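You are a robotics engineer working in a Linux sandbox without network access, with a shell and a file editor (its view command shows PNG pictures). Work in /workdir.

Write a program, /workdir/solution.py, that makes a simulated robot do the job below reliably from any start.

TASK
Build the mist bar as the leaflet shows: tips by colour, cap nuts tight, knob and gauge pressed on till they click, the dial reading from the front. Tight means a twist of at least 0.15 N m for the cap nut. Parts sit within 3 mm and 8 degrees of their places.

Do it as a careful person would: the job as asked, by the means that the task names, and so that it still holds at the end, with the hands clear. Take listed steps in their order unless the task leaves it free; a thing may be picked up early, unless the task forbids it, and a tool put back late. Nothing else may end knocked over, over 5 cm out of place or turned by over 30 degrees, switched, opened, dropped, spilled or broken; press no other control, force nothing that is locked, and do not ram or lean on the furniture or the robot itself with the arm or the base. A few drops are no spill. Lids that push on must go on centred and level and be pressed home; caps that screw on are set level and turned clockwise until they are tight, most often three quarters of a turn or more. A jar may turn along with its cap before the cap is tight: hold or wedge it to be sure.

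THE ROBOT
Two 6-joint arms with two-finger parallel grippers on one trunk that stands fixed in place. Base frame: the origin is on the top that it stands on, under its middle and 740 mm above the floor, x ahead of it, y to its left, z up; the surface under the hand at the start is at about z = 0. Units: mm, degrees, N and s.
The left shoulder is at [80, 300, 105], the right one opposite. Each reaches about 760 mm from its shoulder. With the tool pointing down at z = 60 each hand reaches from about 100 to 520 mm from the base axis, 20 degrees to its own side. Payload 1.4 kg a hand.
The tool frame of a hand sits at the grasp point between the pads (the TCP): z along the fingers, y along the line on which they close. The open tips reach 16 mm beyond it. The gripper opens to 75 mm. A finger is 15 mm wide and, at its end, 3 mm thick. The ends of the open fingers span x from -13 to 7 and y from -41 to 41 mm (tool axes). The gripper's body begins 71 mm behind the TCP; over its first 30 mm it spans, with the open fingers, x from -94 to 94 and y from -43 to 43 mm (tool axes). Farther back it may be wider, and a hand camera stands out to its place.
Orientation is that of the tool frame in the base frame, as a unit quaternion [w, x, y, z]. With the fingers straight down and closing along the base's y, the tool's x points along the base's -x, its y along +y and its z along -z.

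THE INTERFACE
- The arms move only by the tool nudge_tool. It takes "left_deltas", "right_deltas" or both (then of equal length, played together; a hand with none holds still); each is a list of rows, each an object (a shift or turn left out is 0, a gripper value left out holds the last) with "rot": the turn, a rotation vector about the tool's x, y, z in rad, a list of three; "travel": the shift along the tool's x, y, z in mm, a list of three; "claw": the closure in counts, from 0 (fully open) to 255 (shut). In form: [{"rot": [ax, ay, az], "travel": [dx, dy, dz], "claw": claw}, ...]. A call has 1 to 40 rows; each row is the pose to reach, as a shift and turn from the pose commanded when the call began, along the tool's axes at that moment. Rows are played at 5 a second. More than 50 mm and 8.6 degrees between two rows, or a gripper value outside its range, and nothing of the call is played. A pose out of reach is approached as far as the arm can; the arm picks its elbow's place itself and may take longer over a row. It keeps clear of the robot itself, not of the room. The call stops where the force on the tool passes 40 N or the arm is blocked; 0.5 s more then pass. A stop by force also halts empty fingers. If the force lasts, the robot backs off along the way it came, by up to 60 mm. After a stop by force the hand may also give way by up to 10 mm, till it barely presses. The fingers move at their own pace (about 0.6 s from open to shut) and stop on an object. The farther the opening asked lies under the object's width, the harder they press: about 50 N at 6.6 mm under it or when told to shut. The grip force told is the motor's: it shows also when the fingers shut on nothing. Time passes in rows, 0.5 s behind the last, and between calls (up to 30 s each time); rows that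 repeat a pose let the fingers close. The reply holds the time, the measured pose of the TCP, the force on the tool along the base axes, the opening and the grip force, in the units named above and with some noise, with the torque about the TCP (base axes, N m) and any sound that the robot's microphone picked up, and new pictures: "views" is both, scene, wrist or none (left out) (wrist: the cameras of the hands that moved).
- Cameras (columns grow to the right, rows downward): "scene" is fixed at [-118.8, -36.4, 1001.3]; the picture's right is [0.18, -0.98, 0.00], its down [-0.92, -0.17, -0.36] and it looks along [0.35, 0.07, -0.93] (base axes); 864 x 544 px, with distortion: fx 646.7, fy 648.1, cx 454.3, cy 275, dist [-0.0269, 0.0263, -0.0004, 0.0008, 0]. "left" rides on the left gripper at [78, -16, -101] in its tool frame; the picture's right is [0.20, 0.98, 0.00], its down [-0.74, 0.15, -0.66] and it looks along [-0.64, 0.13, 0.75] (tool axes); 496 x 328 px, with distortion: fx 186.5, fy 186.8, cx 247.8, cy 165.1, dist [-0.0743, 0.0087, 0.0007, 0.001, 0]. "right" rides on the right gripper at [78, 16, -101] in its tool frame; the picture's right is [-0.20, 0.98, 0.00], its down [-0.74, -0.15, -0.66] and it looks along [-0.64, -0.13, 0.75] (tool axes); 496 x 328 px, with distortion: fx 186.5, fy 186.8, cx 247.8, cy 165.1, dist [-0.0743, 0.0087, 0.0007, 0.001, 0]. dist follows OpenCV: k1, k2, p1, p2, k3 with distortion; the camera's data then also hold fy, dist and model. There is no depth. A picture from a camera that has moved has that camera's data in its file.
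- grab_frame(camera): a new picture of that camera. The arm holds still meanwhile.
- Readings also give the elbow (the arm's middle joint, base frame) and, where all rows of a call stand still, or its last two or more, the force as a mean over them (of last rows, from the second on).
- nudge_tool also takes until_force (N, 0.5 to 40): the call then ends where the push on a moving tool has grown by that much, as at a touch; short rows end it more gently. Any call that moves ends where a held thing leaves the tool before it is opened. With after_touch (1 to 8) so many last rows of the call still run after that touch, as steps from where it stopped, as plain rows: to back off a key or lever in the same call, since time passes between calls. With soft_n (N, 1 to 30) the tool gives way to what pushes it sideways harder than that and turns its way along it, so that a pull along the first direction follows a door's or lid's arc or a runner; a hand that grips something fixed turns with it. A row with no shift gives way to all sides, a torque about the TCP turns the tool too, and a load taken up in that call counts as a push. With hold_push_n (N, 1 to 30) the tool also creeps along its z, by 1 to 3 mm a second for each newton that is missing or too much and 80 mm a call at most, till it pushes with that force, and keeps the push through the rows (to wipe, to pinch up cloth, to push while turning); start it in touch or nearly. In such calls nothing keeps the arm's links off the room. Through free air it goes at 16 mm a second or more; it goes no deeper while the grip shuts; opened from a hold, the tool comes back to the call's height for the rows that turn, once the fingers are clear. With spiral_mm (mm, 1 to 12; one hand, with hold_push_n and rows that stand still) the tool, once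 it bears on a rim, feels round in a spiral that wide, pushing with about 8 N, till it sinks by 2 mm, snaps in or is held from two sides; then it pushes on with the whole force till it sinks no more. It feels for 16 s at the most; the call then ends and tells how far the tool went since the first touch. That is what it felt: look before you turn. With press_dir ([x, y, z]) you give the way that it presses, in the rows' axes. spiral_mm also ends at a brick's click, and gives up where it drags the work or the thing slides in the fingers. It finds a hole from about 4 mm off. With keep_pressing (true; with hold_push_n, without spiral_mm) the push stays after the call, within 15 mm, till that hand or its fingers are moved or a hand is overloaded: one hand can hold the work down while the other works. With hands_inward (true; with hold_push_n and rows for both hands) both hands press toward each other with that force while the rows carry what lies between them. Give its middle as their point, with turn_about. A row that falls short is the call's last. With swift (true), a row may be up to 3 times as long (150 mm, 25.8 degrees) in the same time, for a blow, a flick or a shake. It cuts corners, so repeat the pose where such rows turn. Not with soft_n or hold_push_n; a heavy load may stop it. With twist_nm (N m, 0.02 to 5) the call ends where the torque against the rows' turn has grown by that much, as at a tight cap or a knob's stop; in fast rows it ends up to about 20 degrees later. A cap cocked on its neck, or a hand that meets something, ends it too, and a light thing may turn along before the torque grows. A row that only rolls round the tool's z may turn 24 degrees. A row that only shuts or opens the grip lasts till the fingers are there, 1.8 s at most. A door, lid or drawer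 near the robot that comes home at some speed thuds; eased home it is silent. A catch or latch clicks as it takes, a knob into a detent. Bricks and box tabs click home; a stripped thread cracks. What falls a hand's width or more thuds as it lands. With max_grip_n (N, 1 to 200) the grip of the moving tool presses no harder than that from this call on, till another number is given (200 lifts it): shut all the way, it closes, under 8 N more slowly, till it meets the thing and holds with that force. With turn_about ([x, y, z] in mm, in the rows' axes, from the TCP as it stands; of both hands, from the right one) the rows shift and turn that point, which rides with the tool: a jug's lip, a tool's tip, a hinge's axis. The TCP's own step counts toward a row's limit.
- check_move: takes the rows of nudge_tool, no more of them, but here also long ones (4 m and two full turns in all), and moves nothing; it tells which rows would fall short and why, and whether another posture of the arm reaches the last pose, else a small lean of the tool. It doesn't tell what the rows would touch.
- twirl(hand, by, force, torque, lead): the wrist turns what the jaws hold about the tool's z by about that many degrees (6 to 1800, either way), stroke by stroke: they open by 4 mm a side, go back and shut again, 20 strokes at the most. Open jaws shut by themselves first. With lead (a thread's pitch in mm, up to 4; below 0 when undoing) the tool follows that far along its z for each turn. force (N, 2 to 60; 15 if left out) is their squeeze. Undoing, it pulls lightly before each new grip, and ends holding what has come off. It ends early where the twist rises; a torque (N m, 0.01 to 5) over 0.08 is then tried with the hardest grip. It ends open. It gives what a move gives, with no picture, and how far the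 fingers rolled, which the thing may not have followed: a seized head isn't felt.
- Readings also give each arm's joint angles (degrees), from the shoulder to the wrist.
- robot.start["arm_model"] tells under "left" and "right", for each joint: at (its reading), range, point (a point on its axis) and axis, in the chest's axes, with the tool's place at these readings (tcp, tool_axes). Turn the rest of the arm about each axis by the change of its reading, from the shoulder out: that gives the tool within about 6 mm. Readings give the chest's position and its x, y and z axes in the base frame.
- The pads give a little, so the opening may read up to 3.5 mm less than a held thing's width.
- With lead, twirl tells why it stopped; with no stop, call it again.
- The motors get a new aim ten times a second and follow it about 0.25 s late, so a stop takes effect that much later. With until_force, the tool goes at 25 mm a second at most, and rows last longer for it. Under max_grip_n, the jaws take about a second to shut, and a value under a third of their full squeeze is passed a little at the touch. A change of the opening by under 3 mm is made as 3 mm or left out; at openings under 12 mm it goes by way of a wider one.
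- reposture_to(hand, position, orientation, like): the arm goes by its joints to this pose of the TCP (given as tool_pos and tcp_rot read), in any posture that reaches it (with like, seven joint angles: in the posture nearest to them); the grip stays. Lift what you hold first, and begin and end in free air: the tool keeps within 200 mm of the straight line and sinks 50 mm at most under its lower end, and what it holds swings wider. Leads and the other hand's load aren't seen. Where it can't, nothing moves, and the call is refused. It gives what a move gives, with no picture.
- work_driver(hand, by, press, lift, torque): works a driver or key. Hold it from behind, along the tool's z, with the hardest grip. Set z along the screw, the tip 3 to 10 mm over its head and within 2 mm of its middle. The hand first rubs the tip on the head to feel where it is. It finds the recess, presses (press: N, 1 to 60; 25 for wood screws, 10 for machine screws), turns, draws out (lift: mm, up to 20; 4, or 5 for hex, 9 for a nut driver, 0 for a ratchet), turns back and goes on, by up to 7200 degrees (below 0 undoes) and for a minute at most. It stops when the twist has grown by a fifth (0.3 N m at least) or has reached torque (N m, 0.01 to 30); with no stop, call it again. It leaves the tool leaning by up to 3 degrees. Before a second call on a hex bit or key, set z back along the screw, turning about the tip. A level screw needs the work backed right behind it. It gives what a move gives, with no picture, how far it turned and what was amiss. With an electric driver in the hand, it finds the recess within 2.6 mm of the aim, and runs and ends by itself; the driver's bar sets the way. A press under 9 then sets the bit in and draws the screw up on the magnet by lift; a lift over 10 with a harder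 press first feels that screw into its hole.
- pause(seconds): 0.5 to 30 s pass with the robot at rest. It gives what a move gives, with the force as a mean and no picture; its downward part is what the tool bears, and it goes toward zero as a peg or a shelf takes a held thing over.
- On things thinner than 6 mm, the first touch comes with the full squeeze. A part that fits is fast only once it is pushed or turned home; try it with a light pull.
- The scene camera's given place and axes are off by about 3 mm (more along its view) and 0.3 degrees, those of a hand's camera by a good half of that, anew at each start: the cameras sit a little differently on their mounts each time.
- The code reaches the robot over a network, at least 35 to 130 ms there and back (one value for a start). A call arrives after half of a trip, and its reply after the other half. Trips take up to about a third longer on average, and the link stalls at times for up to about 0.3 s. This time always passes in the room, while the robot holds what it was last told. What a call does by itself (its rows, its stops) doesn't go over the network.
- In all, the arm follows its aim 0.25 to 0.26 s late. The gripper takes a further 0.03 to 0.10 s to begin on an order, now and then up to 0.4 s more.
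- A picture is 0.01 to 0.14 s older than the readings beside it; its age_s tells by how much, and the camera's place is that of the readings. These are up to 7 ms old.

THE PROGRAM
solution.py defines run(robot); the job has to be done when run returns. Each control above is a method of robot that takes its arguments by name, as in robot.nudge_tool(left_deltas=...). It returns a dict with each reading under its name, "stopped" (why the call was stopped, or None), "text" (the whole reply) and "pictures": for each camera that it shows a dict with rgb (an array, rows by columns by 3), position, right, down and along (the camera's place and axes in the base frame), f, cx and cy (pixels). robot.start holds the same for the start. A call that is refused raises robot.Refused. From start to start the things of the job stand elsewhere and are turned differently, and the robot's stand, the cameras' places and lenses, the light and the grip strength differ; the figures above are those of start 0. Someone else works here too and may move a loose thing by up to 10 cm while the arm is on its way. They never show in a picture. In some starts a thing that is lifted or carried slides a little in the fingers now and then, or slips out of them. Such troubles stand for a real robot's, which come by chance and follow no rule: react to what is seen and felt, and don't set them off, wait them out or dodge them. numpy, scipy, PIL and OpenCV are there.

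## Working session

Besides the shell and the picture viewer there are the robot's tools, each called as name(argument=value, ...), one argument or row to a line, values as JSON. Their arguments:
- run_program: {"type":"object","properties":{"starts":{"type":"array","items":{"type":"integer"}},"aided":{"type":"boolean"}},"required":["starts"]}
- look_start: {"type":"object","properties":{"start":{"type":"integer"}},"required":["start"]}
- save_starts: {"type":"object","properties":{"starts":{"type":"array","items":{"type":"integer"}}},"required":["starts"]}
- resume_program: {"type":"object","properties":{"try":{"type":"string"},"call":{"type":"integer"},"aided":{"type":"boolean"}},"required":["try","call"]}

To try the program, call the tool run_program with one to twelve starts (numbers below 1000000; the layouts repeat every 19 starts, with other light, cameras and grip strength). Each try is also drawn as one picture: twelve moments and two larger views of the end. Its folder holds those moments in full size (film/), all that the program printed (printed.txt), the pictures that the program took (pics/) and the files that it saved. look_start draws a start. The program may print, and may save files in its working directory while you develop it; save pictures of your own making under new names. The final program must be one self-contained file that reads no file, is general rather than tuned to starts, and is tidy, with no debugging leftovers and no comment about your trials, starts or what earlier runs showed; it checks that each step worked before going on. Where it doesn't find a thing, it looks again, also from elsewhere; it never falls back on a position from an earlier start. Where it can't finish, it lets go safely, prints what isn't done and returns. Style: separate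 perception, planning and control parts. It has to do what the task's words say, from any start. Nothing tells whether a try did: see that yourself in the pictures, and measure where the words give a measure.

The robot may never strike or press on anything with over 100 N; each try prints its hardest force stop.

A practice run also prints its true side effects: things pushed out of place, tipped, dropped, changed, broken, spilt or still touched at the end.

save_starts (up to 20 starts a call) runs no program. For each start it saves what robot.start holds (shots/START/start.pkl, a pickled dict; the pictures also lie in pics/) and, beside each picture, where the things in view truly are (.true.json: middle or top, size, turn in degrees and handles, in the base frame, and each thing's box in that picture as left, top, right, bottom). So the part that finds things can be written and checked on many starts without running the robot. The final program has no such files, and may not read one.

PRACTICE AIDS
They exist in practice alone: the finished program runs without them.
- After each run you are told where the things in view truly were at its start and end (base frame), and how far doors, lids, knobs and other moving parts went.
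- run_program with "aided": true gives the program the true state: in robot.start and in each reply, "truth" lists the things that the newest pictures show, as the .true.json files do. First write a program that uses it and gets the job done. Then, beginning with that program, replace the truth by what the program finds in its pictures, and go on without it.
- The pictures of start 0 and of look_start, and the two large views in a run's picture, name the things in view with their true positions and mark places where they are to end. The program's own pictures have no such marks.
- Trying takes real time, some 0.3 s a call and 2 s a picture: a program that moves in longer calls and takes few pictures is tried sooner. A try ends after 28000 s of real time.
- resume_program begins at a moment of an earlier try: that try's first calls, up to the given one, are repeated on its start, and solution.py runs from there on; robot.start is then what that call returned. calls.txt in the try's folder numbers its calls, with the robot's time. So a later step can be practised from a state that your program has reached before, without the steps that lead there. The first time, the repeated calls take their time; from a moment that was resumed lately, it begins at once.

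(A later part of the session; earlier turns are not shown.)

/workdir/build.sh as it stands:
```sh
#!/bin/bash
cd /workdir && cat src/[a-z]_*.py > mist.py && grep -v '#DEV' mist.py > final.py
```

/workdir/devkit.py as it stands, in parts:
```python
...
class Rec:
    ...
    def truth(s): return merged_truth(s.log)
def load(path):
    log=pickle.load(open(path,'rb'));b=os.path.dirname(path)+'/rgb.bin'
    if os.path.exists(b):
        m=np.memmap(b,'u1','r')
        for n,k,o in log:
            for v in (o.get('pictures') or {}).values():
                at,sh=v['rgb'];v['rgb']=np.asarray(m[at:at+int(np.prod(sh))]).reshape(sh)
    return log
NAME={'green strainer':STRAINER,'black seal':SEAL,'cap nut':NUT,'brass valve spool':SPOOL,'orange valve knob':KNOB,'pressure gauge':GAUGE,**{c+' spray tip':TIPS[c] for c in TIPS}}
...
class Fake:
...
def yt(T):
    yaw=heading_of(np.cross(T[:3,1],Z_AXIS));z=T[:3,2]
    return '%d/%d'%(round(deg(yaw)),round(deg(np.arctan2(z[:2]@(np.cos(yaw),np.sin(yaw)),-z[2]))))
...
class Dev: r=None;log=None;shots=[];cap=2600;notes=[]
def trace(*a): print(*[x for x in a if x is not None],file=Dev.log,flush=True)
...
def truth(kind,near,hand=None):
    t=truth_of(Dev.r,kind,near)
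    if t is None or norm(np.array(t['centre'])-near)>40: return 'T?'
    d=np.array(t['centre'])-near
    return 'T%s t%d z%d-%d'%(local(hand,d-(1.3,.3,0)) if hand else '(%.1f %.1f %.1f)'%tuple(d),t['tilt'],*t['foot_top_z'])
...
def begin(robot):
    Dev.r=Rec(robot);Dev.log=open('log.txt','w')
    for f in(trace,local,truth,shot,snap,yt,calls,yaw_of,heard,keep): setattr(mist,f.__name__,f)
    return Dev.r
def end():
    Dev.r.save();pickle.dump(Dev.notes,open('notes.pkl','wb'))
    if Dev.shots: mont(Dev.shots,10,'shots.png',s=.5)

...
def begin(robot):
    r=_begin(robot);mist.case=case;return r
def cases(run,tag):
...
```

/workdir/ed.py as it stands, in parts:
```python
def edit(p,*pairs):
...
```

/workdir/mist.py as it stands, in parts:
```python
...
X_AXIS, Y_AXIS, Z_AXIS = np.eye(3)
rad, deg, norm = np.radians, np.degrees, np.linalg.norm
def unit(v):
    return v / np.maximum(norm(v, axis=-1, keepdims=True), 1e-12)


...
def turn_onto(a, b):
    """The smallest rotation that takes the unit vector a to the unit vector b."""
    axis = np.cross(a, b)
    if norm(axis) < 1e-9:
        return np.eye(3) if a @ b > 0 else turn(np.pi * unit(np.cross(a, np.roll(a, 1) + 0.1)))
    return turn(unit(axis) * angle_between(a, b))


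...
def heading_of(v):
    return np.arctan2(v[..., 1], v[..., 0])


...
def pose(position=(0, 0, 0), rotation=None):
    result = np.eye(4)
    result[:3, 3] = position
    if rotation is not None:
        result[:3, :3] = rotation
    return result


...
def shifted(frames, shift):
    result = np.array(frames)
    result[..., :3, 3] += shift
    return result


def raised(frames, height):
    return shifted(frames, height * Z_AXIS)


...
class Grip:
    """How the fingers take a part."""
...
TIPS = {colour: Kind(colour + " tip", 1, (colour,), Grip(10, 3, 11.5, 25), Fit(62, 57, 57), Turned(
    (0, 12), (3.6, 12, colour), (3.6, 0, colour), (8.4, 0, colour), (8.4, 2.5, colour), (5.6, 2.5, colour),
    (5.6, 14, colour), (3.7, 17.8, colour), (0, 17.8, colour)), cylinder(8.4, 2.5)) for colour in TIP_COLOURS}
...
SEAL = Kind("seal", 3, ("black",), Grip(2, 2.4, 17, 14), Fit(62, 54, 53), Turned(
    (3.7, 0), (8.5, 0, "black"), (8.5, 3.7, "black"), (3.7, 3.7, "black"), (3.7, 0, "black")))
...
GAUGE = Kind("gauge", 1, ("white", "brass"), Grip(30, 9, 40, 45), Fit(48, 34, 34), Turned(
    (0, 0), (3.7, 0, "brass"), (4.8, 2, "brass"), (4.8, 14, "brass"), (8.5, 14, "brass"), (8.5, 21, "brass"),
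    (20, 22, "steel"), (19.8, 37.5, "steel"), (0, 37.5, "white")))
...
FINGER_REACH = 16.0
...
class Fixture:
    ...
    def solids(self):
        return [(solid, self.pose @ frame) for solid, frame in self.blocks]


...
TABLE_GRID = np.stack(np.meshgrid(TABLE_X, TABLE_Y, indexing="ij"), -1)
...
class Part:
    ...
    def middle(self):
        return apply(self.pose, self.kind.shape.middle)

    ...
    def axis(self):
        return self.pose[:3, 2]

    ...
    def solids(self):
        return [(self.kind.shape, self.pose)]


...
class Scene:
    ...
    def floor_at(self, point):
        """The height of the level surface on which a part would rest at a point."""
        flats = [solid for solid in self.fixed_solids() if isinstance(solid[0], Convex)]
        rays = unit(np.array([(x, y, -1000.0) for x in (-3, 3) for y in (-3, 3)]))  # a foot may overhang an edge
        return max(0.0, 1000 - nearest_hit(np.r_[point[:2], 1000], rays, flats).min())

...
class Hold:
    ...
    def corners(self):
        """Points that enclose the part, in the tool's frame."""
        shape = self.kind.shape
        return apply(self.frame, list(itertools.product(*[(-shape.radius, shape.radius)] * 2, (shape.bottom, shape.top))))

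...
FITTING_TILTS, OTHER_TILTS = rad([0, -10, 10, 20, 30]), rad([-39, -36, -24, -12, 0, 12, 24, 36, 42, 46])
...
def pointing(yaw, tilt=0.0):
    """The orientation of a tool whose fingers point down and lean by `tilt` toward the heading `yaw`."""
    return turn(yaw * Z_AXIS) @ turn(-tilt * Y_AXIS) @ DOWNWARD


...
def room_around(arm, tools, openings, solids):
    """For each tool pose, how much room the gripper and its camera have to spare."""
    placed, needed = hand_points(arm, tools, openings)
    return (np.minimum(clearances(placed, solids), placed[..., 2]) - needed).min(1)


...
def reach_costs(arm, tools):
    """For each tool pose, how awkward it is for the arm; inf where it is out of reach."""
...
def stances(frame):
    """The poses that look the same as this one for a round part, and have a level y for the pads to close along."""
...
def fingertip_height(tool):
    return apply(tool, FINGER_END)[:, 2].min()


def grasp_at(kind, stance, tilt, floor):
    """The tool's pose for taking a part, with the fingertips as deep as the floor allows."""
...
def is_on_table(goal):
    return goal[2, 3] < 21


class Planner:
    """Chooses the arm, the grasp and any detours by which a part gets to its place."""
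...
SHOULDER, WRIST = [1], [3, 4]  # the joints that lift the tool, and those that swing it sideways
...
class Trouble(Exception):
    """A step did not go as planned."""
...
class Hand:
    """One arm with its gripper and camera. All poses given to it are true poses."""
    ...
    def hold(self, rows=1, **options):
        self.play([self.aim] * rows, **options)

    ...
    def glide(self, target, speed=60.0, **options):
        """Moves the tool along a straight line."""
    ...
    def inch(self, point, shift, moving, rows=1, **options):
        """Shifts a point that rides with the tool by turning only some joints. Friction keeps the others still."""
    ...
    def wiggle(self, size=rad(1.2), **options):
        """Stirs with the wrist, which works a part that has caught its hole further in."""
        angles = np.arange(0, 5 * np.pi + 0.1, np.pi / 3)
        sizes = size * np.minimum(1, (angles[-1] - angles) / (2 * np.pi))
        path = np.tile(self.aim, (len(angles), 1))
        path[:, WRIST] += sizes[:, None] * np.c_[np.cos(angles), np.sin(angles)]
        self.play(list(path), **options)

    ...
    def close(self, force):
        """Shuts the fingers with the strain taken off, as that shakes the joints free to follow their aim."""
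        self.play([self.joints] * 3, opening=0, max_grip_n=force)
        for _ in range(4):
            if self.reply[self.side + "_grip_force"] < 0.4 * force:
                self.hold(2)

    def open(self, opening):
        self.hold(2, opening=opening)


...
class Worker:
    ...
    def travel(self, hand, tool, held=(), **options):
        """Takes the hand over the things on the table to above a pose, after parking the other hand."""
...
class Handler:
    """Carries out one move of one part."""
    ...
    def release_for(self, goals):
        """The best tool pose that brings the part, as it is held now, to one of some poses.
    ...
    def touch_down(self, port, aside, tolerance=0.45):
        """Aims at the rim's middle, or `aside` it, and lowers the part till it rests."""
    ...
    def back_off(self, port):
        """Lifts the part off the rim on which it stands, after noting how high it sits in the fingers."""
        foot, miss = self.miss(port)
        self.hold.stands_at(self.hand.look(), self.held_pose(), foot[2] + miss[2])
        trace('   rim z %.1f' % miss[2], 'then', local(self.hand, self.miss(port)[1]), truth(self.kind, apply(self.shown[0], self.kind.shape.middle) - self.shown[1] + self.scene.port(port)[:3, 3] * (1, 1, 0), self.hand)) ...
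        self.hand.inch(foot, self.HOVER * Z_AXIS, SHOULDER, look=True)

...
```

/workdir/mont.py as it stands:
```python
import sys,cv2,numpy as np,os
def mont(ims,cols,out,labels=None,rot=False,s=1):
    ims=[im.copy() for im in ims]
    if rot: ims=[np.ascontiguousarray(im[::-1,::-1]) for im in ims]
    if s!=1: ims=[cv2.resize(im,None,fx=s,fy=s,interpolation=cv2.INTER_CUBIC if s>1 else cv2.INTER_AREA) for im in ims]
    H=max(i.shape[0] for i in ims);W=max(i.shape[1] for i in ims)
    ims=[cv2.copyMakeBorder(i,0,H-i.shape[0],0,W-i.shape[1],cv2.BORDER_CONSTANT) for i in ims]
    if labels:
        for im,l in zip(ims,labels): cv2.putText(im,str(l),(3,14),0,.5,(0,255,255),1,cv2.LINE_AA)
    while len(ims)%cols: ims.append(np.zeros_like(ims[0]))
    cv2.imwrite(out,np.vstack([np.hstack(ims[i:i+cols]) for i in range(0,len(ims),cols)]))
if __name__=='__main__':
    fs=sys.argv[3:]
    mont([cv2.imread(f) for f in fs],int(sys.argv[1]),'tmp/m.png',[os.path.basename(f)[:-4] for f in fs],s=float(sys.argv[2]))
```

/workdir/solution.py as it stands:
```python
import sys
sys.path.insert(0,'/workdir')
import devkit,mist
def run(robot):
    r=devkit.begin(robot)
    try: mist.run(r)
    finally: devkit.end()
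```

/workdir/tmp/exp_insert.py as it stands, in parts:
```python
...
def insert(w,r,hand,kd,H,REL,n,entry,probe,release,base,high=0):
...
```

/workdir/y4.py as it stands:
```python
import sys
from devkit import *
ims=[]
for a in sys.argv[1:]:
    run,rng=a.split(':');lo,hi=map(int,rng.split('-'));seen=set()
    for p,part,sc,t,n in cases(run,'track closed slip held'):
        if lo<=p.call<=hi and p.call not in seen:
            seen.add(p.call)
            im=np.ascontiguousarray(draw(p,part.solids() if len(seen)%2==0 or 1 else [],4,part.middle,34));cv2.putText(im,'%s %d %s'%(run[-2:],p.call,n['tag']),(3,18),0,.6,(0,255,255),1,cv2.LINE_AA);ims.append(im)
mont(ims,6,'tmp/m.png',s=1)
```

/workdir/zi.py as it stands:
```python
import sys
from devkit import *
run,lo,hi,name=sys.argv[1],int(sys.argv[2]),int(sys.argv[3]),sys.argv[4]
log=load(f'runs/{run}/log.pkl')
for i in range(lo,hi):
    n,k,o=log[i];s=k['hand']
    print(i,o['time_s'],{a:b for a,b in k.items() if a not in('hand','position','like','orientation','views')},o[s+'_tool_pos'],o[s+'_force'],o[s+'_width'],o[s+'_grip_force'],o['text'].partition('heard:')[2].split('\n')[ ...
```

View /workdir/tmp/m.png

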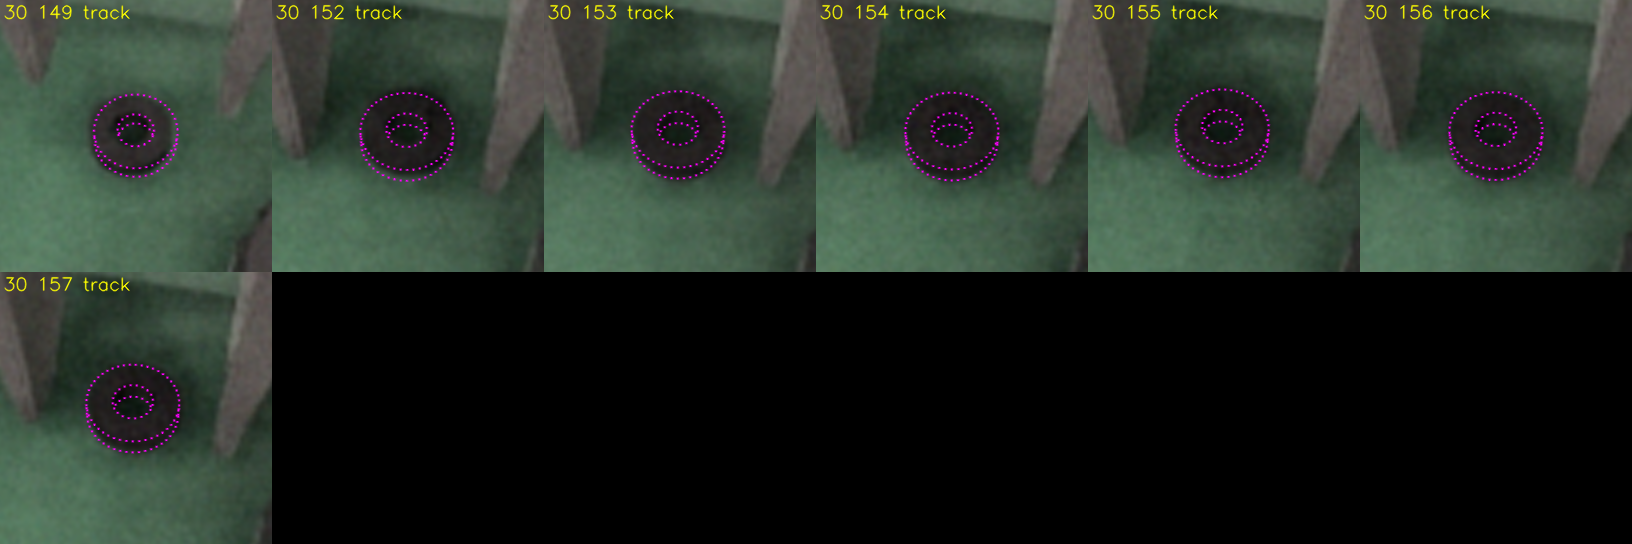

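```bash
cd /workdir; python zi.py 033_start27 183 192 seal | cut -c1-220; python zi.py 033_start27 219 227 seal | cut -c1-220;python zi.py 033_start27 292 300 seal | cut -c1-220; python - <<'E'
from devkit import *
log=load('runs/033_start27/log.pkl');print(log[189][2]['text'][:1500])
E
python y4.py 033_start27:184-190 033_start27:220-226 >/dev/null; grep -a -A45 "floor 1.0 err -1.1" runs/033_start30/log.txt | tail -36 | cut -c1-150
```

```text
183 441.0 {} [273.0, 4.2, 42.5] [-0.1, 0.2, 0.8] 30.9 0.1  [([286.0, 6.0, 2.0], 180), ([194.0, 47.0, 14.0], 0)]
184 442.6 {} [274.8, 1.7, 22.6] [0.4, -0.2, 2.1] 30.9 0.1  [([286.0, 6.0, 2.0], 180), ([194.0, 47.0, 14.0], 0)]
185 444.0 {} [273.7, 2.1, 19.1] [-1.0, 1.5, 3.8] 30.9 0.0  [([286.0, 6.0, 2.0], 180), ([194.0, 47.0, 14.0], 0)]
186 444.8 {} [274.0, 2.1, 20.0] [1.0, -2.8, 0.2] 30.9 0.0  [([286.0, 6.0, 2.0], 180), ([194.0, 47.0, 14.0], 0)]
187 445.6 {} [274.4, 2.3, 19.6] [-0.4, 0.7, 0.0] 30.9 0.0  [([286.0, 6.0, 2.0], 180), ([194.0, 47.0, 14.0], 0)]
188 446.8 {'max_grip_n': 14} [273.9, 1.9, 20.0] [2.2, -3.3, -0.4] 15.9 0.3  [([286.0, 6.0, 2.0], 180), ([194.0, 47.0, 14.0], 0)]
189 447.5 {} [272.1, 1.2, 22.5] [1.2, -4.0, 2.2] 0.0 27.7  [([287.0, 6.0, 2.0], 178), ([194.0, 47.0, 14.0], 0)]
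190 448.3 {} [273.0, 1.7, 22.4] [0.2, -0.6, 1.2] 0.0 27.6  [([287.0, 6.0, 2.0], 178), ([194.0, 47.0, 14.0], 0)]
191 449.0 {} [273.3, 1.9, 22.5] [-1.2, -0.6, 1.5] 0.0 27.7  [([287.0, 6.0, 2.0], 178), ([194.0, 47.0, 14.0], 0)]
219 547.3 {} [274.7, 8.5, 42.5] [-0.3, 1.2, 0.2] 30.9 0.1  [([286.0, 6.0, 2.0], 180), ([194.0, 47.0, 14.0], 0)]
220 548.9 {} [275.2, 8.8, 22.1] [-0.5, 0.4, 1.0] 30.9 0.1  [([286.0, 6.0, 2.0], 180), ([194.0, 47.0, 14.0], 0)]
221 550.4 {} [275.2, 8.0, 18.5] [-4.7, -4.8, 2.9] 30.9 0.0  [([286.0, 6.0, 2.0], 180), ([194.0, 47.0, 14.0], 0)]
222 551.2 {} [275.5, 8.3, 19.5] [-0.1, 0.3, -0.1] 30.9 0.1  [([286.0, 6.0, 2.0], 180), ([194.0, 47.0, 14.0], 0)]
223 552.5 {'max_grip_n': 14} [276.0, 8.1, 20.0] [-1.3, -3.3, 0.6] 13.2 1.0  [([287.0, 6.0, 2.0], 180), ([194.0, 47.0, 14.0], 0)]
224 553.4 {} [273.3, 7.8, 21.0] [-1.2, 1.0, 1.3] 0.0 28.8  [([287.0, 5.0, 2.0], 178), ([194.0, 47.0, 14.0], 0)]
225 554.2 {} [272.9, 8.0, 21.2] [-0.6, -0.7, 1.5] 0.0 29.3  [([287.0, 5.0, 2.0], 178), ([194.0, 47.0, 14.0], 0)]
226 555.0 {} [272.1, 8.3, 21.4] [0.1, -0.8, 1.0] 0.0 28.9  [([287.0, 5.0, 2.0], 179), ([194.0, 47.0, 14.0], 0)]
292 758.3 {} [274.2, 7.9, 43.0] [-1.0, 0.0, 1.2] 30.9 0.0  [([287.0, 5.0, 2.0], 180), ([194.0, 47.0, 14.0], 0)]
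293 759.9 {} [275.4, 8.4, 22.0] [-0.9, 0.0, 1.7] 30.9 0.0  [([287.0, 5.0, 2.0], 180), ([194.0, 47.0, 14.0], 0)]
294 761.2 {} [274.7, 8.0, 18.4] [-1.8, -2.3, 3.3] 30.9 0.1  [([287.0, 5.0, 2.0], 180), ([194.0, 47.0, 14.0], 0)]
295 762.1 {} [275.0, 7.0, 19.6] [2.7, 5.5, -0.8] 30.9 0.2  [([287.0, 5.0, 2.0], 180), ([194.0, 47.0, 14.0], 0)]
296 763.3 {'max_grip_n': 14} [275.4, 7.6, 19.0] [0.5, 3.0, 1.3] 15.9 0.3  [([287.0, 5.0, 2.0], 180), ([194.0, 47.0, 14.0], 0)]
297 764.2 {} [273.1, 7.2, 22.1] [-0.1, 0.9, -0.1] 0.0 27.5  [([287.0, 5.0, 2.0], 180), ([194.0, 47.0, 14.0], 0)]
298 765.0 {} [273.1, 7.2, 22.0] [0.6, 0.2, 1.1] 0.0 27.2  [([287.0, 5.0, 2.0], 180), ([194.0, 47.0, 14.0], 0)]
299 765.8 {} [273.5, 7.8, 22.0] [-0.2, 0.0, -0.3] 0.0 27.1  [([287.0, 5.0, 2.0], 180), ([194.0, 47.0, 14.0], 0)]
time_s: 447.5
left_tool_pos: [272.1, 1.2, 22.5]
left_tcp_rot: [0.255, 0.015, 0.967, -0.006]
left_force: [1.2, -4.0, 2.2]
left_mean force: [-1.58, 1.75, 3.58]
left_ft_torque: [0.03, -0.03, 0.07]
left_width: 0.0
left_grip_force: 27.7
left_joint angles: [60.4, 15.1, 0.0, 112.1, 36.2, 114.7, 55.0]
left_elbow: [104.0, 222.8, 360.1]
right_tool_pos: [231.6, -359.5, 139.8]
right_tcp_rot: [0.003, 0.204, 0.979, 0.013]
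right_force: [0.2, -0.6, -0.6]
right_mean force: [-0.17, -0.5, 0.11]
right_ft_torque: [0.0, 0.03, -0.03]
right_width: 0.0
right_grip_force: 0.0
right_joint angles: [-21.2, -10.2, 0.0, 110.6, 79.5, 88.5, 2.4]
right_elbow: [35.1, -290.0, 365.1]
left joints allow a turn about the tool's z of: [180.0, -60.0]
chest position: [0.1, -0.2, 104.9]
chest axes: [[1.0, 0.0, 0.0], [0.0, 1.0, 0.0], [0.0, 0.0, 1.0]]
stops so far: 1, the hardest at 40 N
stopped in row 2 (left hand): the force on the tool passed its limit at 40 N (the readings are from after the stop); the commanded pose is now the measured one
   track 1.38 (0.2 0.1 0.0) T(1.4 -0.3 1.4) t0 z0-4
   track 1.48 (-0.2 -0.5 -0.0) T(1.8 -0.6 1.4) t0 z0-4
   track 1.33 (-0.8 -0.4 -0.0) T(2.0 -1.5 1.4) t0 z0-4
  take tries 4 miss [1.12 0.07 0.64]
  closed 11.0 mid [-0.3   1.31 14.29] T(1.0 -1.5 1.4) t1 z0-4
   slip? 1.26/1.31 [-0.19 -1.56  0.35] -0 T(2.0 0.1 2.2) t0 z29-33
   slip? 1.23/1.23 [-0.    0.06  0.04] -0 T(1.7 0.3 2.1) t1 z88-92
  carry -120/1 404
   hover 3 (0.3 -4.1 -2.7) lean 1 T(-0.7 0.8 2.4) t1 z67-71
   slip? 1.23/1.23 [-0.12 -0.16  0.05] -0 T(2.0 -1.5 0.4) t2 z62-67
   rim z 2.5 then (1.2 -2.2 0.1) T(-0.2 1.3 0.2) t2 z62-67
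   hover 3 (-0.0 0.1 -2.7) lean 1 T(0.1 1.0 0.4) t2 z64-69
  peck 1.6 [-1.4, 0.8, 1.4]
   hover 2 (-0.4 -0.1 -2.4) lean 2 T(0.7 1.3 0.8) t3 z64-69
  peck 1.5 [1.4, -1.0, 5.1]
   hover 4 (-0.5 -0.8 -3.6) lean 3 T(0.1 1.5 0.5) t3 z65-70
  peck 0.9 [-0.6, 0.2, 2.9]
   hover 7 (-0.8 -0.5 -3.4) lean 5 T(1.1 1.3 -0.3) t5 z64-70
  peck 1.7 [0.3, -0.1, 4.0]
   hover 1 (-1.1 0.0 -2.0) lean 5 T(-0.0 1.4 0.2) t6 z63-70
  peck 1.5 [0.8, 0.2, 2.9]
   hover 1 (-1.0 -0.4 -2.3) lean 6 T(0.0 0.9 0.8) t6 z63-70
  peck 0.6 [2.9, -1.1, 3.3]
   hover 4 (-1.4 0.2 -1.9) lean 6 T(0.2 0.7 0.3) t6 z63-69
  peck 1.4 [2.9, -1.6, 3.2]
   slip? 1.17/1.17 [ 0.29  2.04 -0.12] 0 T(0.4 -0.5 1.0) t7 z63-70
   slip? 1.08/1.09 [-0.29 -2.62  0.01] -0 T(2.4 -1.5 0.6) t7 z63-70
   hover 7 (1.6 1.4 -2.5) lean 7 T(0.0 1.2 0.6) t7 z63-70
  peck 7.2 [1.8, 0.2, 1.3]
  sunk 0 0.8 tips 53.0 T(1.7 2.4 0.4) t9 z53-61
  home? T(-0.2 -0.4 0.1) t0 z53-57 yaw 38
   seen_on 1.36 0.56 -1.5
yellow tip 2 left 0/-10 60/-10 cost 5.7 [112.3  205.14  12.89] -> [375.91 240.34  57.  ] call 475
   track 1.65 (1.1 0.1 0.0) T(1.6 -1.2 0.1) t0 z4-22
   track 1.72 (0.2 0.6 0.0) T(1.4 -1.8 0.1) t0 z4-22
  floor 7.0 err 0.9 [0.7, 1.3, 5.8]
```

View /workdir/tmp/m.png

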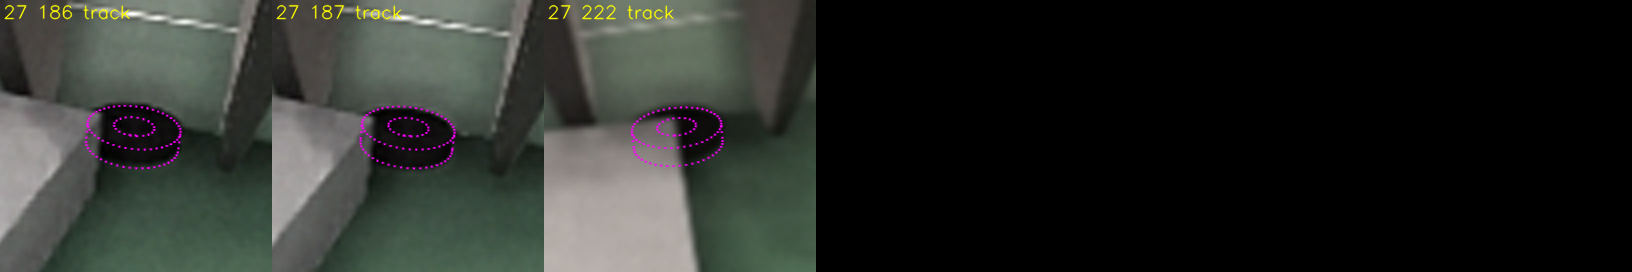

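```bash
cd /workdir; ls runs | cut -c1-3 | uniq -c | tr '\n' ' '; echo; for d in runs/*; do [ -f $d/log.txt ] && awk -v d=${d#runs/} '/^[a-z ]+ [0-4] (left|right)/{m=$1" "$2} /TROUBLE/ && !/dropped/{$1="";$NF="";print d, m, substr($0,1,90)}' $d/log.txt; done | grep -av "^033" | cut -c1-130 | sort | uniq -c | awk '{$1=$1};1' | head -90
```

```text
      1 020       1 021       1 022       1 023       6 024       1 025       4 026       1 027       1 028       6 029       4 030       4 031       8 032       4 033       8 034 
4 021_start0 cap nut the cap nut does not get tight
2 021_start0 cap nut the cap nut is not where it was
8 021_start0 cap nut the fingers did not close on the cap nut
1 021_start0 cap nut the left hand was stopped: stopped in row 12 (left hand): the held thing left the tool; t
1 021_start0 cap nut the left hand was stopped: stopped in row 2 (left hand): the force on the tool passed its
1 021_start0 seal 2 the fingers did not close on the seal
2 024_start0 cap nut the cap nut does not get tight
1 024_start0 knob 0 the knob does not click
1 024_start0 knob 0 the knob has slipped out of the fingers
3 024_start1 cap nut the cap nut does not get tight
1 024_start1 knob 0 the knob does not click
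3 024_start2 cap nut the cap nut does not get tight
3 024_start2 knob 0 the knob does not click
1 024_start2 knob 0 the knob does not go in
3 024_start3 cap nut the cap nut does not get tight
2 024_start4 cap nut the cap nut does not get tight
1 024_start4 cap nut the cap nut is not where it was
6 024_start4 knob 0 the knob does not click
1 024_start5 cap nut the cap nut does not get tight
1 024_start5 gauge 4 the gauge does not click
3 024_start5 seal 3 the fingers did not close on the seal
1 024_start5 seal 3 the left hand was stopped: stopped in row 7 (left hand): the force on the tool passed its
1 024_start5 seal 3 the seal is not where it was
1 024_start5 spool 0 the spool does not go in
5 026_start4 cap nut the cap nut does not drop onto its thread
1 026_start4 cap nut the cap nut does not get tight
1 026_start4 spool 0 the fingers did not close on the spool
1 026_start4 spool 0 the spool is not where it was
1 026_start6 blue tip the blue tip can't be set down the way it is held
6 026_start6 cap nut the cap nut does not drop onto its thread
1 026_start6 cap nut the cap nut does not get tight
1 026_start6 red tip the red tip can't be set down the way it is held
1 026_start6 spool 0 the fingers did not close on the spool
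2 026_start6 strainer 3 the strainer is not where it was
4 026_start7 red tip the fingers did not close on the red tip
1 026_start7 seal 3 the fingers did not close on the seal
1 026_start7 strainer 3 the left hand does not reach far enough
1 029_start11 gauge 4 the fingers did not close on the gauge
1 029_start11 gauge 4 the gauge is not where it was
1 029_start11 gauge 4 the left hand was stopped in row 6 (left hand): the held thing left the tool; the command
1 029_start11 yellow tip the left hand does not reach far enough
4 029_start4 cap nut the cap nut does not drop onto its thread
1 029_start4 cap nut the cap nut is not where it was
1 029_start4 cap nut the left hand does not reach far enough
3 029_start4 cap nut the right hand does not reach far enough
1 029_start4 cap nut the right hand was stopped in row 15 (right hand): the held thing left the tool; the comm
1 029_start6 cap nut the cap nut is not where it was
1 029_start6 seal 1 the fingers did not close on the seal
1 029_start6 seal 3 the fingers did not close on the seal
1 029_start7 seal 3 the seal has slipped out of the fingers
1 029_start7 strainer 2 the strainer jams
1 029_start7 strainer 3 the left hand does not reach far enough
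1 030_start1 spool 0 the spool jams
6 030_start3 knob 0 the knob does not go in
1 030_start5 gauge 4 the gauge is not where it was
6 031_start10 yellow tip the fingers did not close on the yellow tip
2 031_start12 yellow tip the fingers did not close on the yellow tip
1 031_start9 yellow tip the right hand does not reach far enough
3 032_start20 gauge 4 the gauge can't be set down the way it is held
1 032_start20 gauge 4 the right hand was stopped in row 5 (right hand): the held thing left the tool; the comma
1 032_start20 seal 3 the fingers did not close on the seal
1 032_start20 seal 3 the seal can't be set down the way it is held
1 032_start21 seal 3 the left hand does not reach far enough
1 032_start24 cap nut the cap nut does not drop onto its thread
1 032_start24 gauge 4 the right hand does not reach far enough
1 032_start24 gauge 4 the right hand was stopped in row 5 (right hand): the held thing left the tool; the comma
1 032_start24 spool 0 the spool jams
1 032_start26 seal 3 the fingers did not close on the seal
1 032_start26 strainer 3 the robot refused a move (it found no way there; nothing moved)
1 034_start32 spool 0 the spool can't be set down the way it is held
2 034_start35 cap nut the cap nut does not drop onto its thread
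```

```bash
cd /workdir; for r in 029_start11 032_start20 032_start24 033_start27; do c=$(grep -a "TROUBLE.*held thing left" runs/$r/log.txt | tail -1 | awk '{print $NF}'); echo "== $r $c"; python zi.py $r $((c-3)) $((c+3)) gauge | cut -c1-200; done; grep -a -A200 "held thing left" runs/032_start20/log.txt | cut -c1-160 | grep -av "track" | head -90
```

```text
== 029_start11 796
793 1372.4 {} [141.9, 91.2, 68.2] [0.5, -0.7, -2.2] 39.5 40.1  [([140.0, 93.0, 52.0], 1)]
794 1374.4 {} [142.0, 91.4, 120.4] [0.7, -0.4, -2.6] 39.5 40.6  [([140.0, 93.0, 104.0], 1)]
795 1376.7 {} [300.5, 79.7, 122.8] [1.6, -0.3, 0.5] 0.0 42.5  [([274.0, 79.0, 20.0], 90)]
796 1377.5 {} [300.3, 79.8, 122.7] [0.2, 0.4, 0.2] 0.0 42.2  [([274.0, 79.0, 20.0], 90)]
797 1378.2 {} [300.0, 79.4, 122.7] [1.8, -1.1, 1.1] 0.0 42.2  [([274.0, 79.0, 20.0], 90)]
798 1379.8 {} [300.2, 79.8, 122.7] [-0.2, 0.4, 0.1] 40.9 0.0  [([274.0, 79.0, 20.0], 90)]
== 032_start20 799
796 1430.3 {} [380.3, -380.1, 42.4] [0.2, -0.1, -0.1] 39.3 42.9  [([380.0, -382.0, 23.0], 0)]
797 1432.2 {} [379.5, -380.2, 70.1] [-0.6, -0.6, -2.3] 39.3 42.6  [([380.0, -382.0, 50.0], 0)]
798 1435.6 {} [378.9, -380.0, 129.7] [-0.4, 0.6, 0.2] 0.0 1.9  [([374.0, -453.0, 25.0], 158)]
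799 1436.4 {} [379.0, -380.0, 129.7] [0.6, 0.6, 0.2] 0.0 1.6  [([374.0, -453.0, 25.0], 158)]
800 1437.2 {} [379.0, -380.0, 129.7] [-0.7, -0.4, 0.2] 0.0 1.6  [([374.0, -453.0, 25.0], 158)]
801 1438.8 {} [379.7, -379.7, 151.9] [2.9, -1.2, 1.0] 0.0 1.7  [([374.0, -453.0, 25.0], 158)]
== 032_start24 884
881 1639.4 {} [248.9, -330.6, 42.6] [2.0, 0.0, 0.0] 39.1 43.5  [([250.0, -329.0, 23.0], 0)]
882 1641.3 {} [248.9, -330.6, 71.7] [-1.6, -0.1, -2.8] 39.1 43.6  [([251.0, -330.0, 52.0], 0)]
883 1643.7 {} [248.9, -330.2, 127.6] [-1.3, 0.6, -1.0] 13.0 0.2  [([170.0, -350.0, 24.0], 162)]
884 1644.5 {} [248.8, -331.0, 127.4] [-1.1, -0.5, 0.3] 0.0 31.1  [([171.0, -349.0, 23.0], 166)]
885 1645.3 {} [248.8, -331.1, 127.4] [0.5, 0.5, 0.5] 0.0 31.2  [([171.0, -349.0, 23.0], 166)]
886 1647.0 {} [248.3, -330.8, 151.0] [-0.6, -0.6, -0.5] 0.0 31.8  [([171.0, -349.0, 23.0], 166)]
== 033_start27 976
973 2465.8 {'max_grip_n': 45} [106.8, -96.0, 36.8] [0.8, 1.5, -0.1] 39.0 41.1  [([114.0, -98.0, 19.0], 0)]
974 2466.6 {} [107.0, -96.0, 36.8] [0.4, -0.5, -0.5] 39.0 40.4  [([114.0, -98.0, 19.0], 0)]
975 2468.5 {} [106.0, -97.2, 68.0] [-0.7, 0.6, 0.1] 11.4 0.0  [([134.0, -111.0, 20.0], 90)]
976 2469.2 {} [106.0, -97.0, 67.9] [-0.2, -0.1, -0.3] 0.0 28.5  [([134.0, -111.0, 20.0], 90)]
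977 2470.0 {} [106.0, -97.0, 67.9] [-0.6, 0.7, -1.3] 0.0 28.4  [([134.0, -111.0, 20.0], 90)]
978 2471.5 {} [106.3, -97.8, 91.1] [0.4, -0.3, -0.9] 0.0 27.8  [([134.0, -111.0, 20.0], 90)]
  STOP stopped in row 5 (right hand): the held thing left the tool; the commanded pose is now the 799
TROUBLE the right hand was stopped in row 5 (right hand): the held thing left the tool; the commanded pose is now the measured one 799
LOOK AGAIN 802
   seen_on 0.10 0.05 6.0
   seen_on 0.35 0.07 3.0
   seen_on 0.10 0.05 1.3
   seen_on 0.22 0.11 4.6
gauge 4 right -105/-39 45/50 cost 7.7 [ 377.87 -456.86   18.75] -> [162.74 -61.26  20.28] call 826
  floor 1.0 err 3.5 [-0.4, 1.7, 6.1]
  take tries 2 miss [-0.13 -0.    0.58]
  closed 39.5 mid [7.31 0.13 1.36] T(0.0 -4.6 2.7) t158 z-3-53
   slip? 0.94/1.06 [-4.59 -0.54 -3.68] 12 T(0.0 -2.9 2.5) t158 z23-80
TROUBLE the gauge can't be set down the way it is held 838
LOOK AGAIN 843
   seen_on 0.60 0.33 -2.8
   seen_on 0.13 0.13 -6.7
   seen_on 0.29 0.19 1.5
   seen_on 0.30 0.42 23.1
gauge 4 right -105/-39 90/50 cost 10.3 [ 377.66 -452.54   18.75] -> [128.   -82.75  20.28] call 869
  floor 1.0 err 3.9 [0.8, -1.5, 5.7]
  take tries 3 miss [ 0.78  0.84 -0.  ]
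  closed 39.5 mid [7.28 0.47 2.42] T(-2.0 -5.5 2.4) t158 z-3-53
   slip? 0.99/1.10 [-4.69 -0.65 -3.55] 13 T(0.2 -2.7 2.4) t158 z24-80
TROUBLE the gauge can't be set down the way it is held 882
LOOK AGAIN 887
   seen_on 0.74 0.74 24.3
   seen_on 0.15 0.09 -3.4
   seen_on 0.27 0.13 10.8
   seen_on 0.25 0.19 0.5
gauge 4 right -105/-39 90/50 cost 13.6 [ 373.64 -456.09   18.75] -> [224.   -50.75  20.28] call 911
  floor 1.0 err 3.9 [-0.3, 1.5, 5.6]
  take tries 2 miss [ 0.62  0.76 -0.44]
  closed 39.5 mid [ 7.1  -0.52  2.82] T(-0.3 -4.6 2.4) t157 z-3-53
   slip? 1.05/1.18 [-6.53  0.18 -6.38] 20 T(0.4 -1.3 -0.1) t157 z23-80
TROUBLE the gauge can't be set down the way it is held 923
LOOK AGAIN 928
gauge 4 right -105/-39 90/50 cost 17.2 [ 374.95 -450.29   18.75] -> [176.   -66.75  20.28] call 960
  floor 1.0 err 3.3 [-2.6, 2.2, 7.3]
  take tries 2 miss [-0.55 -0.03 -0.58]
  closed 39.1 mid [6.82 0.38 2.35] T(1.5 -1.5 -3.1) t180 z0-38
   slip? 1.28/1.28 [-0.25 -0.03  0.11] -0 T(-0.6 -2.5 -2.8) t180 z27-65
   slip? 1.52/1.52 [-0.97 -0.15  1.25] -0 T(2.0 2.1 -1.4) t91 z76-131
  carry 90/50 977
  put down 1.28 [ 0.01  1.   -0.01] T(2.3 -0.7 -0.0) t90 z-7-48
gauge 4 left -91/46 15/-45 cost 6.4 [174.69 -46.27  20.04] -> [144. -16.   0.] call 985
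  take tries 2 miss [-0.72 -0.83 -0.18]
  closed 40.3 mid [-8.89 -1.17 19.02] T(1.6 4.3 -0.0) t90 z-7-48
   slip? 0.56/0.68 [-2.36  1.75 -1.46] 0 T(0.8 4.9 -2.8) t89 z19-74
   slip? 1.63/1.63 [1.01 0.18 0.85] 0 T(3.1 -2.2 1.7) t5 z83-126
  carry 15/-45 1000
  put down 1.91 [0. 0. 1.] T(4.1 0.0 0.2) t0 z0-38
gauge 4 right -17/-10 90/-10 cost 3.3 [144.92 -17.01  18.75] -> [ 376.23 -184.85   34.  ] call 1008
  take tries 1 miss [ 0.05 -0.57  0.2 ]
  closed 39.1 mid [-1.48 -0.41 17.67] T(0.8 0.2 0.2) t0 z0-38
   slip? 1.28/1.28 [ 0.14  0.27 -0.45] -0 T(1.4 -0.4 -0.1) t0 z28-66
   slip? 1.26/1.26 [ 0.16 -0.01 -0.53] -0 T(0.5 -0.4 2.0) t0 z89-127
  carry 93/-10 1021
   hover 1 (-1.1 -4.2 -1.5) lean 2 T(-0.9 -0.2 1.8) t1 z51-89
   rim z 1.5 then (0.2 -4.4 0.1) T(0.1 0.7 0.4) t1 z48-86
   hover 2 (-0.7 0.5 -3.3) lean 1 T(0.2 1.0 -0.1) t0 z51-89
  peck 5.8 [-1.5, -0.4, -0.2]
  snapped before 23 yaw -85
  home? T(-0.4 0.6 0.2) t0 z34-72 yaw -85
   seen_on 1.01 0.45 -1.4
```

```bash
cd /workdir; cat ed.py; python - <<'E'
from ed import edit
edit('b',('''(11.5, 0), (15.7, 0, "black"), (15.7, 24.7, "black"), (6, 24.7, "black"), (6, 22, "black"), (11.5, 22, "black"),
    (11.5, 0, "black")), socket=11.5)''','''(11.5, 0), (15.8, 0, "black"), (15.8, 23.5, "black"), (14.6, 25, "black"), (6, 25, "black"), (6, 22, "black"),
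    (11.5, 22, "black"), (11.5, 0, "black")), socket=11.5)'''))
edit('f',('''    tool = pose(pinch + rotation @ (kind.grip.setback, 0, kind.grip.depth - FINGER_REACH), rotation)
''','''    setback = -np.clip(14 * tilt, -6, 6) if kind is SEAL else kind.grip.setback  # only the lower corners reach a seal
    tool = pose(pinch + rotation @ (setback, 0, kind.grip.depth - FINGER_REACH), rotation)
'''))
edit('i',('''        trace('  take tries', attempt, 'miss', miss)  #DEV
''','''        trace('  take tries', attempt, 'miss', miss)  #DEV
        if fingertip_height(self.move.grasp) < self.scene.floor_at(tool[:3, 3]) + 1.1:
            hand.inch(hand.tool[:3, 3], -3 * Z_AXIS, SHOULDER, 2)  # a flat part is caught only right at the floor
'''),
('''        if self.depth < self.CAUGHT + 1:
            hand.wiggle()
        trace('  depth %.1f' % self.depth, truth(self.kind, axis[:3, 3] + 12 * Z_AXIS, hand))  #DEV
        if self.depth < self.CAUGHT + 1:
            raise Trouble("the cap nut does not drop onto its thread")
        self.hold = None
        return stroke
''','''        for attempt in range(4):
            trace('  depth %.1f' % self.depth, truth(self.kind, axis[:3, 3] + 12 * Z_AXIS, hand))  #DEV
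            if self.depth > self.CAUGHT + 1:
                self.hold = None
                return stroke
            if attempt:
                self.back_off(port)
                self.touch_down(port, np.zeros(2))
            hand.wiggle()
        raise Trouble("the cap nut does not drop onto its thread")
'''))
E
./build.sh; cat > zp.py <<'E'
from devkit import *
import mist
mist.trace=lambda *a:None
run='033_start29';log=load(f'runs/{run}/log.pkl')
for p,part,sc,t,n in cases(run,'held slip'):
    if 255<p.call<265: break
arms=[p.arm]
hands={s:Hand(Fake(log[0][2]),s) for s in('left','right')}
sc.bare_table=np.ones(TABLE_GRID.shape[:2],bool)
for b in sc.boards: print(b.pose[:3,3],deg(heading_of(b.pose[:,0])))
print(sc.bar.pose[:3,3],[(x.kind.name,x.middle) for x in sc.loose])
k=TIPS['yellow'];ax=unit(np.array([.93,-.3,-.24]));T=Part(k,pose(np.array([324.7,-283.9,6.65]),turn_onto(Z_AXIS,ax))@pose(-k.shape.middle),1.5);sc.loose.append(T)
pl=Planner(sc,[hands['left'].arm,p.arm]);sol=sc.solids(without=T)
for f in stances(T.pose):
    tools=np.array([grasp_at(k,f,t,0) for t in OTHER_TILTS])
    print([yt(t) for t in tools]);print(reach_costs(p.arm,tools));print(room_around(p.arm,tools,(19.5,11.5),sol));print(room_around(p.arm,tools,(19.5,11.5),[(k.flange,T.pose)]))
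E
OMP_NUM_THREADS=1 python zp.py
```

```text
def edit(p,*pairs):
    p=p if '/' in p or p.endswith('.py') else __import__('glob').glob(f'/workdir/src/{p}_*.py')[0]
    s=open(p).read()
    for a,b in pairs:
        if isinstance(a,tuple):
            assert s.count(a[0])==1,(p,a[0],s.count(a[0]))
            i=s.index(a[0]);j=s.index(a[1],i) if a[1] else len(s);s=s[:i]+b+s[j:]
        else:
            assert s.count(a)==1,(p,a,s.count(a))
            s=s.replace(a,b)
    open(p,'w').write(s)
[274.  38.   0.] -92.00000000000001
[ 286. -382.    0.] -70.00000000000001
[ 368.88 -159.83    0.  ] [('seal', array([250.53,  93.88,  13.85])), ('gauge', array([ 325.08, -409.14,   22.75])), ('knob', array([467.92, 128.34,   9.  ])), ('red tip', array([ 274.15, -444.16,   12.89])), ('blue tip', array([ 255.18, -392.22,   12.89])), ('cap nut', array([ 298.98, -143.72,   12.5 ])), ('cap nut', array([ 211.44, -117.95,   12.5 ])), ('yellow tip', array([ 324.74, -283.94,    6.65])), ('spool', array([ 162.85, -489.88,   18.75])), ('strainer', array([ 145.1 , -101.51,   17.4 ])), ('strainer', array([ 326.16, -140.23,    7.75]))]
['162/-39', '162/-36', '162/-24', '162/-12', '162/0', '162/12', '162/24', '162/36', '162/42', '162/46']
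[inf inf inf inf inf inf inf inf inf inf]
[-18.91 -11.91  -2.45  -2.67  -2.59  -2.65  -4.86  -7.84  -9.67 -11.02]
[-0.37  0.14  0.63  0.53  0.67  1.33  2.64  3.95  4.55  4.51]
['-18/-39', '-18/-36', '-18/-24', '-18/-12', '-18/0', '-18/12', '-18/24', '-18/36', '-18/42', '-18/46']
[ inf  inf 0.28 0.05 0.06 0.07 0.08 0.09 0.09 0.09]
[-16.27 -17.46 -12.95  -9.05  -5.56  -2.62  -2.68  -2.61  -2.57  -2.55]
[ 3.15  2.64  1.27  0.73  0.42 -0.25 -1.11 -0.34  0.29 -0.3 ]
```

```bash
cd /workdir; sed -i 's/;sc.loose.append(T)/;T=next(x for x in sc.loose if x.kind is k)/' zp.py; OMP_NUM_THREADS=1 python zp.py | tail -4
```

```text
['-18/-39', '-18/-36', '-18/-24', '-18/-12', '-18/0', '-18/12', '-18/24', '-18/36', '-18/42', '-18/46']
[ inf  inf 0.28 0.04 0.06 0.07 0.08 0.09 0.09 0.09]
[-16.27 -17.46 -12.95  -9.08  -5.59  -1.24   3.11   1.37   0.44  -0.26]
[ 3.17  2.65  1.27  0.74  0.42 -0.25 -1.11 -0.34  0.29 -0.29]
```

```bash
cd /workdir; python - <<'E'
from ed import edit
edit('b',('Grip(10, 3, 11.5, 25)','Grip(11.5, 4.5, 11.5, 25)'))
E
./build.sh; cat > dev_drop2.py <<'E'
import sys
sys.path.insert(0,'/workdir')
import devkit,mist,numpy as np
from mist import *
KEEP=lambda s:True
DROPS={GAUGE:5}
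class Lost(Exception): pass
def run(robot):
    devkit.Dev.cap=4000
    r=devkit.begin(robot);rng=np.random.default_rng(int(abs(robot.start['left_tool_pos'][2])*10));drops=dict(DROPS);seat={};since=[0,None]
    steps=mist.leaflet_steps;mist.leaflet_steps=lambda c:[s for s in steps(c) if KEEP(s)]
    mist.MOVES_PER_STEP=80
    carry=Handler.carry
    def dropping(s,goals,height):
        seat.setdefault(s.kind,s.move.part.middle)
        if not is_on_table(goals[0]):
            s.release_for(goals)
            if since[1] is s.kind: mist.trace('RECOVERED',s.kind.name,'after',since[0]);since[1]=None
            if drops.get(s.kind):
                drops[s.kind]-=1;h=s.hand;a=seat[s.kind];b=goals[0][:3,3];still=rng.random()<.45;p=a+(b-a)*(0 if still else rng.uniform(0,.9))
                at=lambda p:pose(np.r_[p[:2],30],pointing(heading_of(p-h.arm.base),np.arccos(-h.tool[2,2])))
                s.worker.travel(h,at(p),[s.hold.corners()])
                if still: h.glide(raised(h.tool,-rng.uniform(0,50)))
                mist.trace('FORCED DROP',s.kind.name,h.tool[:3,3]);since[:]=0,s.kind
                if still: h.open(s.kind.grip.width+3)
                else: h.glide(shifted(h.tool,unit((b-a)*(1,1,0))*70),200,opening=s.kind.grip.width+8)
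                h.close(20);raise Trouble('dropped')
        return carry(s,goals,height)
    Handler.carry=dropping
    nm=Planner.next_move;ini={}
    def only_dropped(s,kind,goal):
        since[0]+=1
        if since[1] is kind and since[0]>9: mist.trace('LOST',kind.name);raise Lost
        T=[(t['centre'],t['tilt']) for t in r.truth() if devkit.NAME.get(t['name']) is kind]
        ps=[p for p in s.scene.loose if p.kind is kind]
        if since[1] is kind: mist.trace('FOUND',[(p.middle.round(),round(deg(np.arccos(p.axis[2]))),round(p.score,2)) for p in ps],'truth',T)
        if kind not in ini: ini[kind]=[p.middle for p in ps]
        new=[p for p in ps if min([99]+[norm(p.middle-m) for m in ini[kind]])>8];old={p:p.score for p in ps}
        if new and len(ps)>1:
            for p in ps: p.score=1.5 if p in new else .1
        try: return nm(s,kind,goal)
        finally:
            for p in ps: p.score=old[p]
    Planner.next_move=only_dropped
    try: mist.run(r)
    except Lost: print('lost')
    finally: devkit.end()
E
cp dev_drop2.py solution.py; rm -rf runs/02[0-8]*
```

```text
(no output)
```

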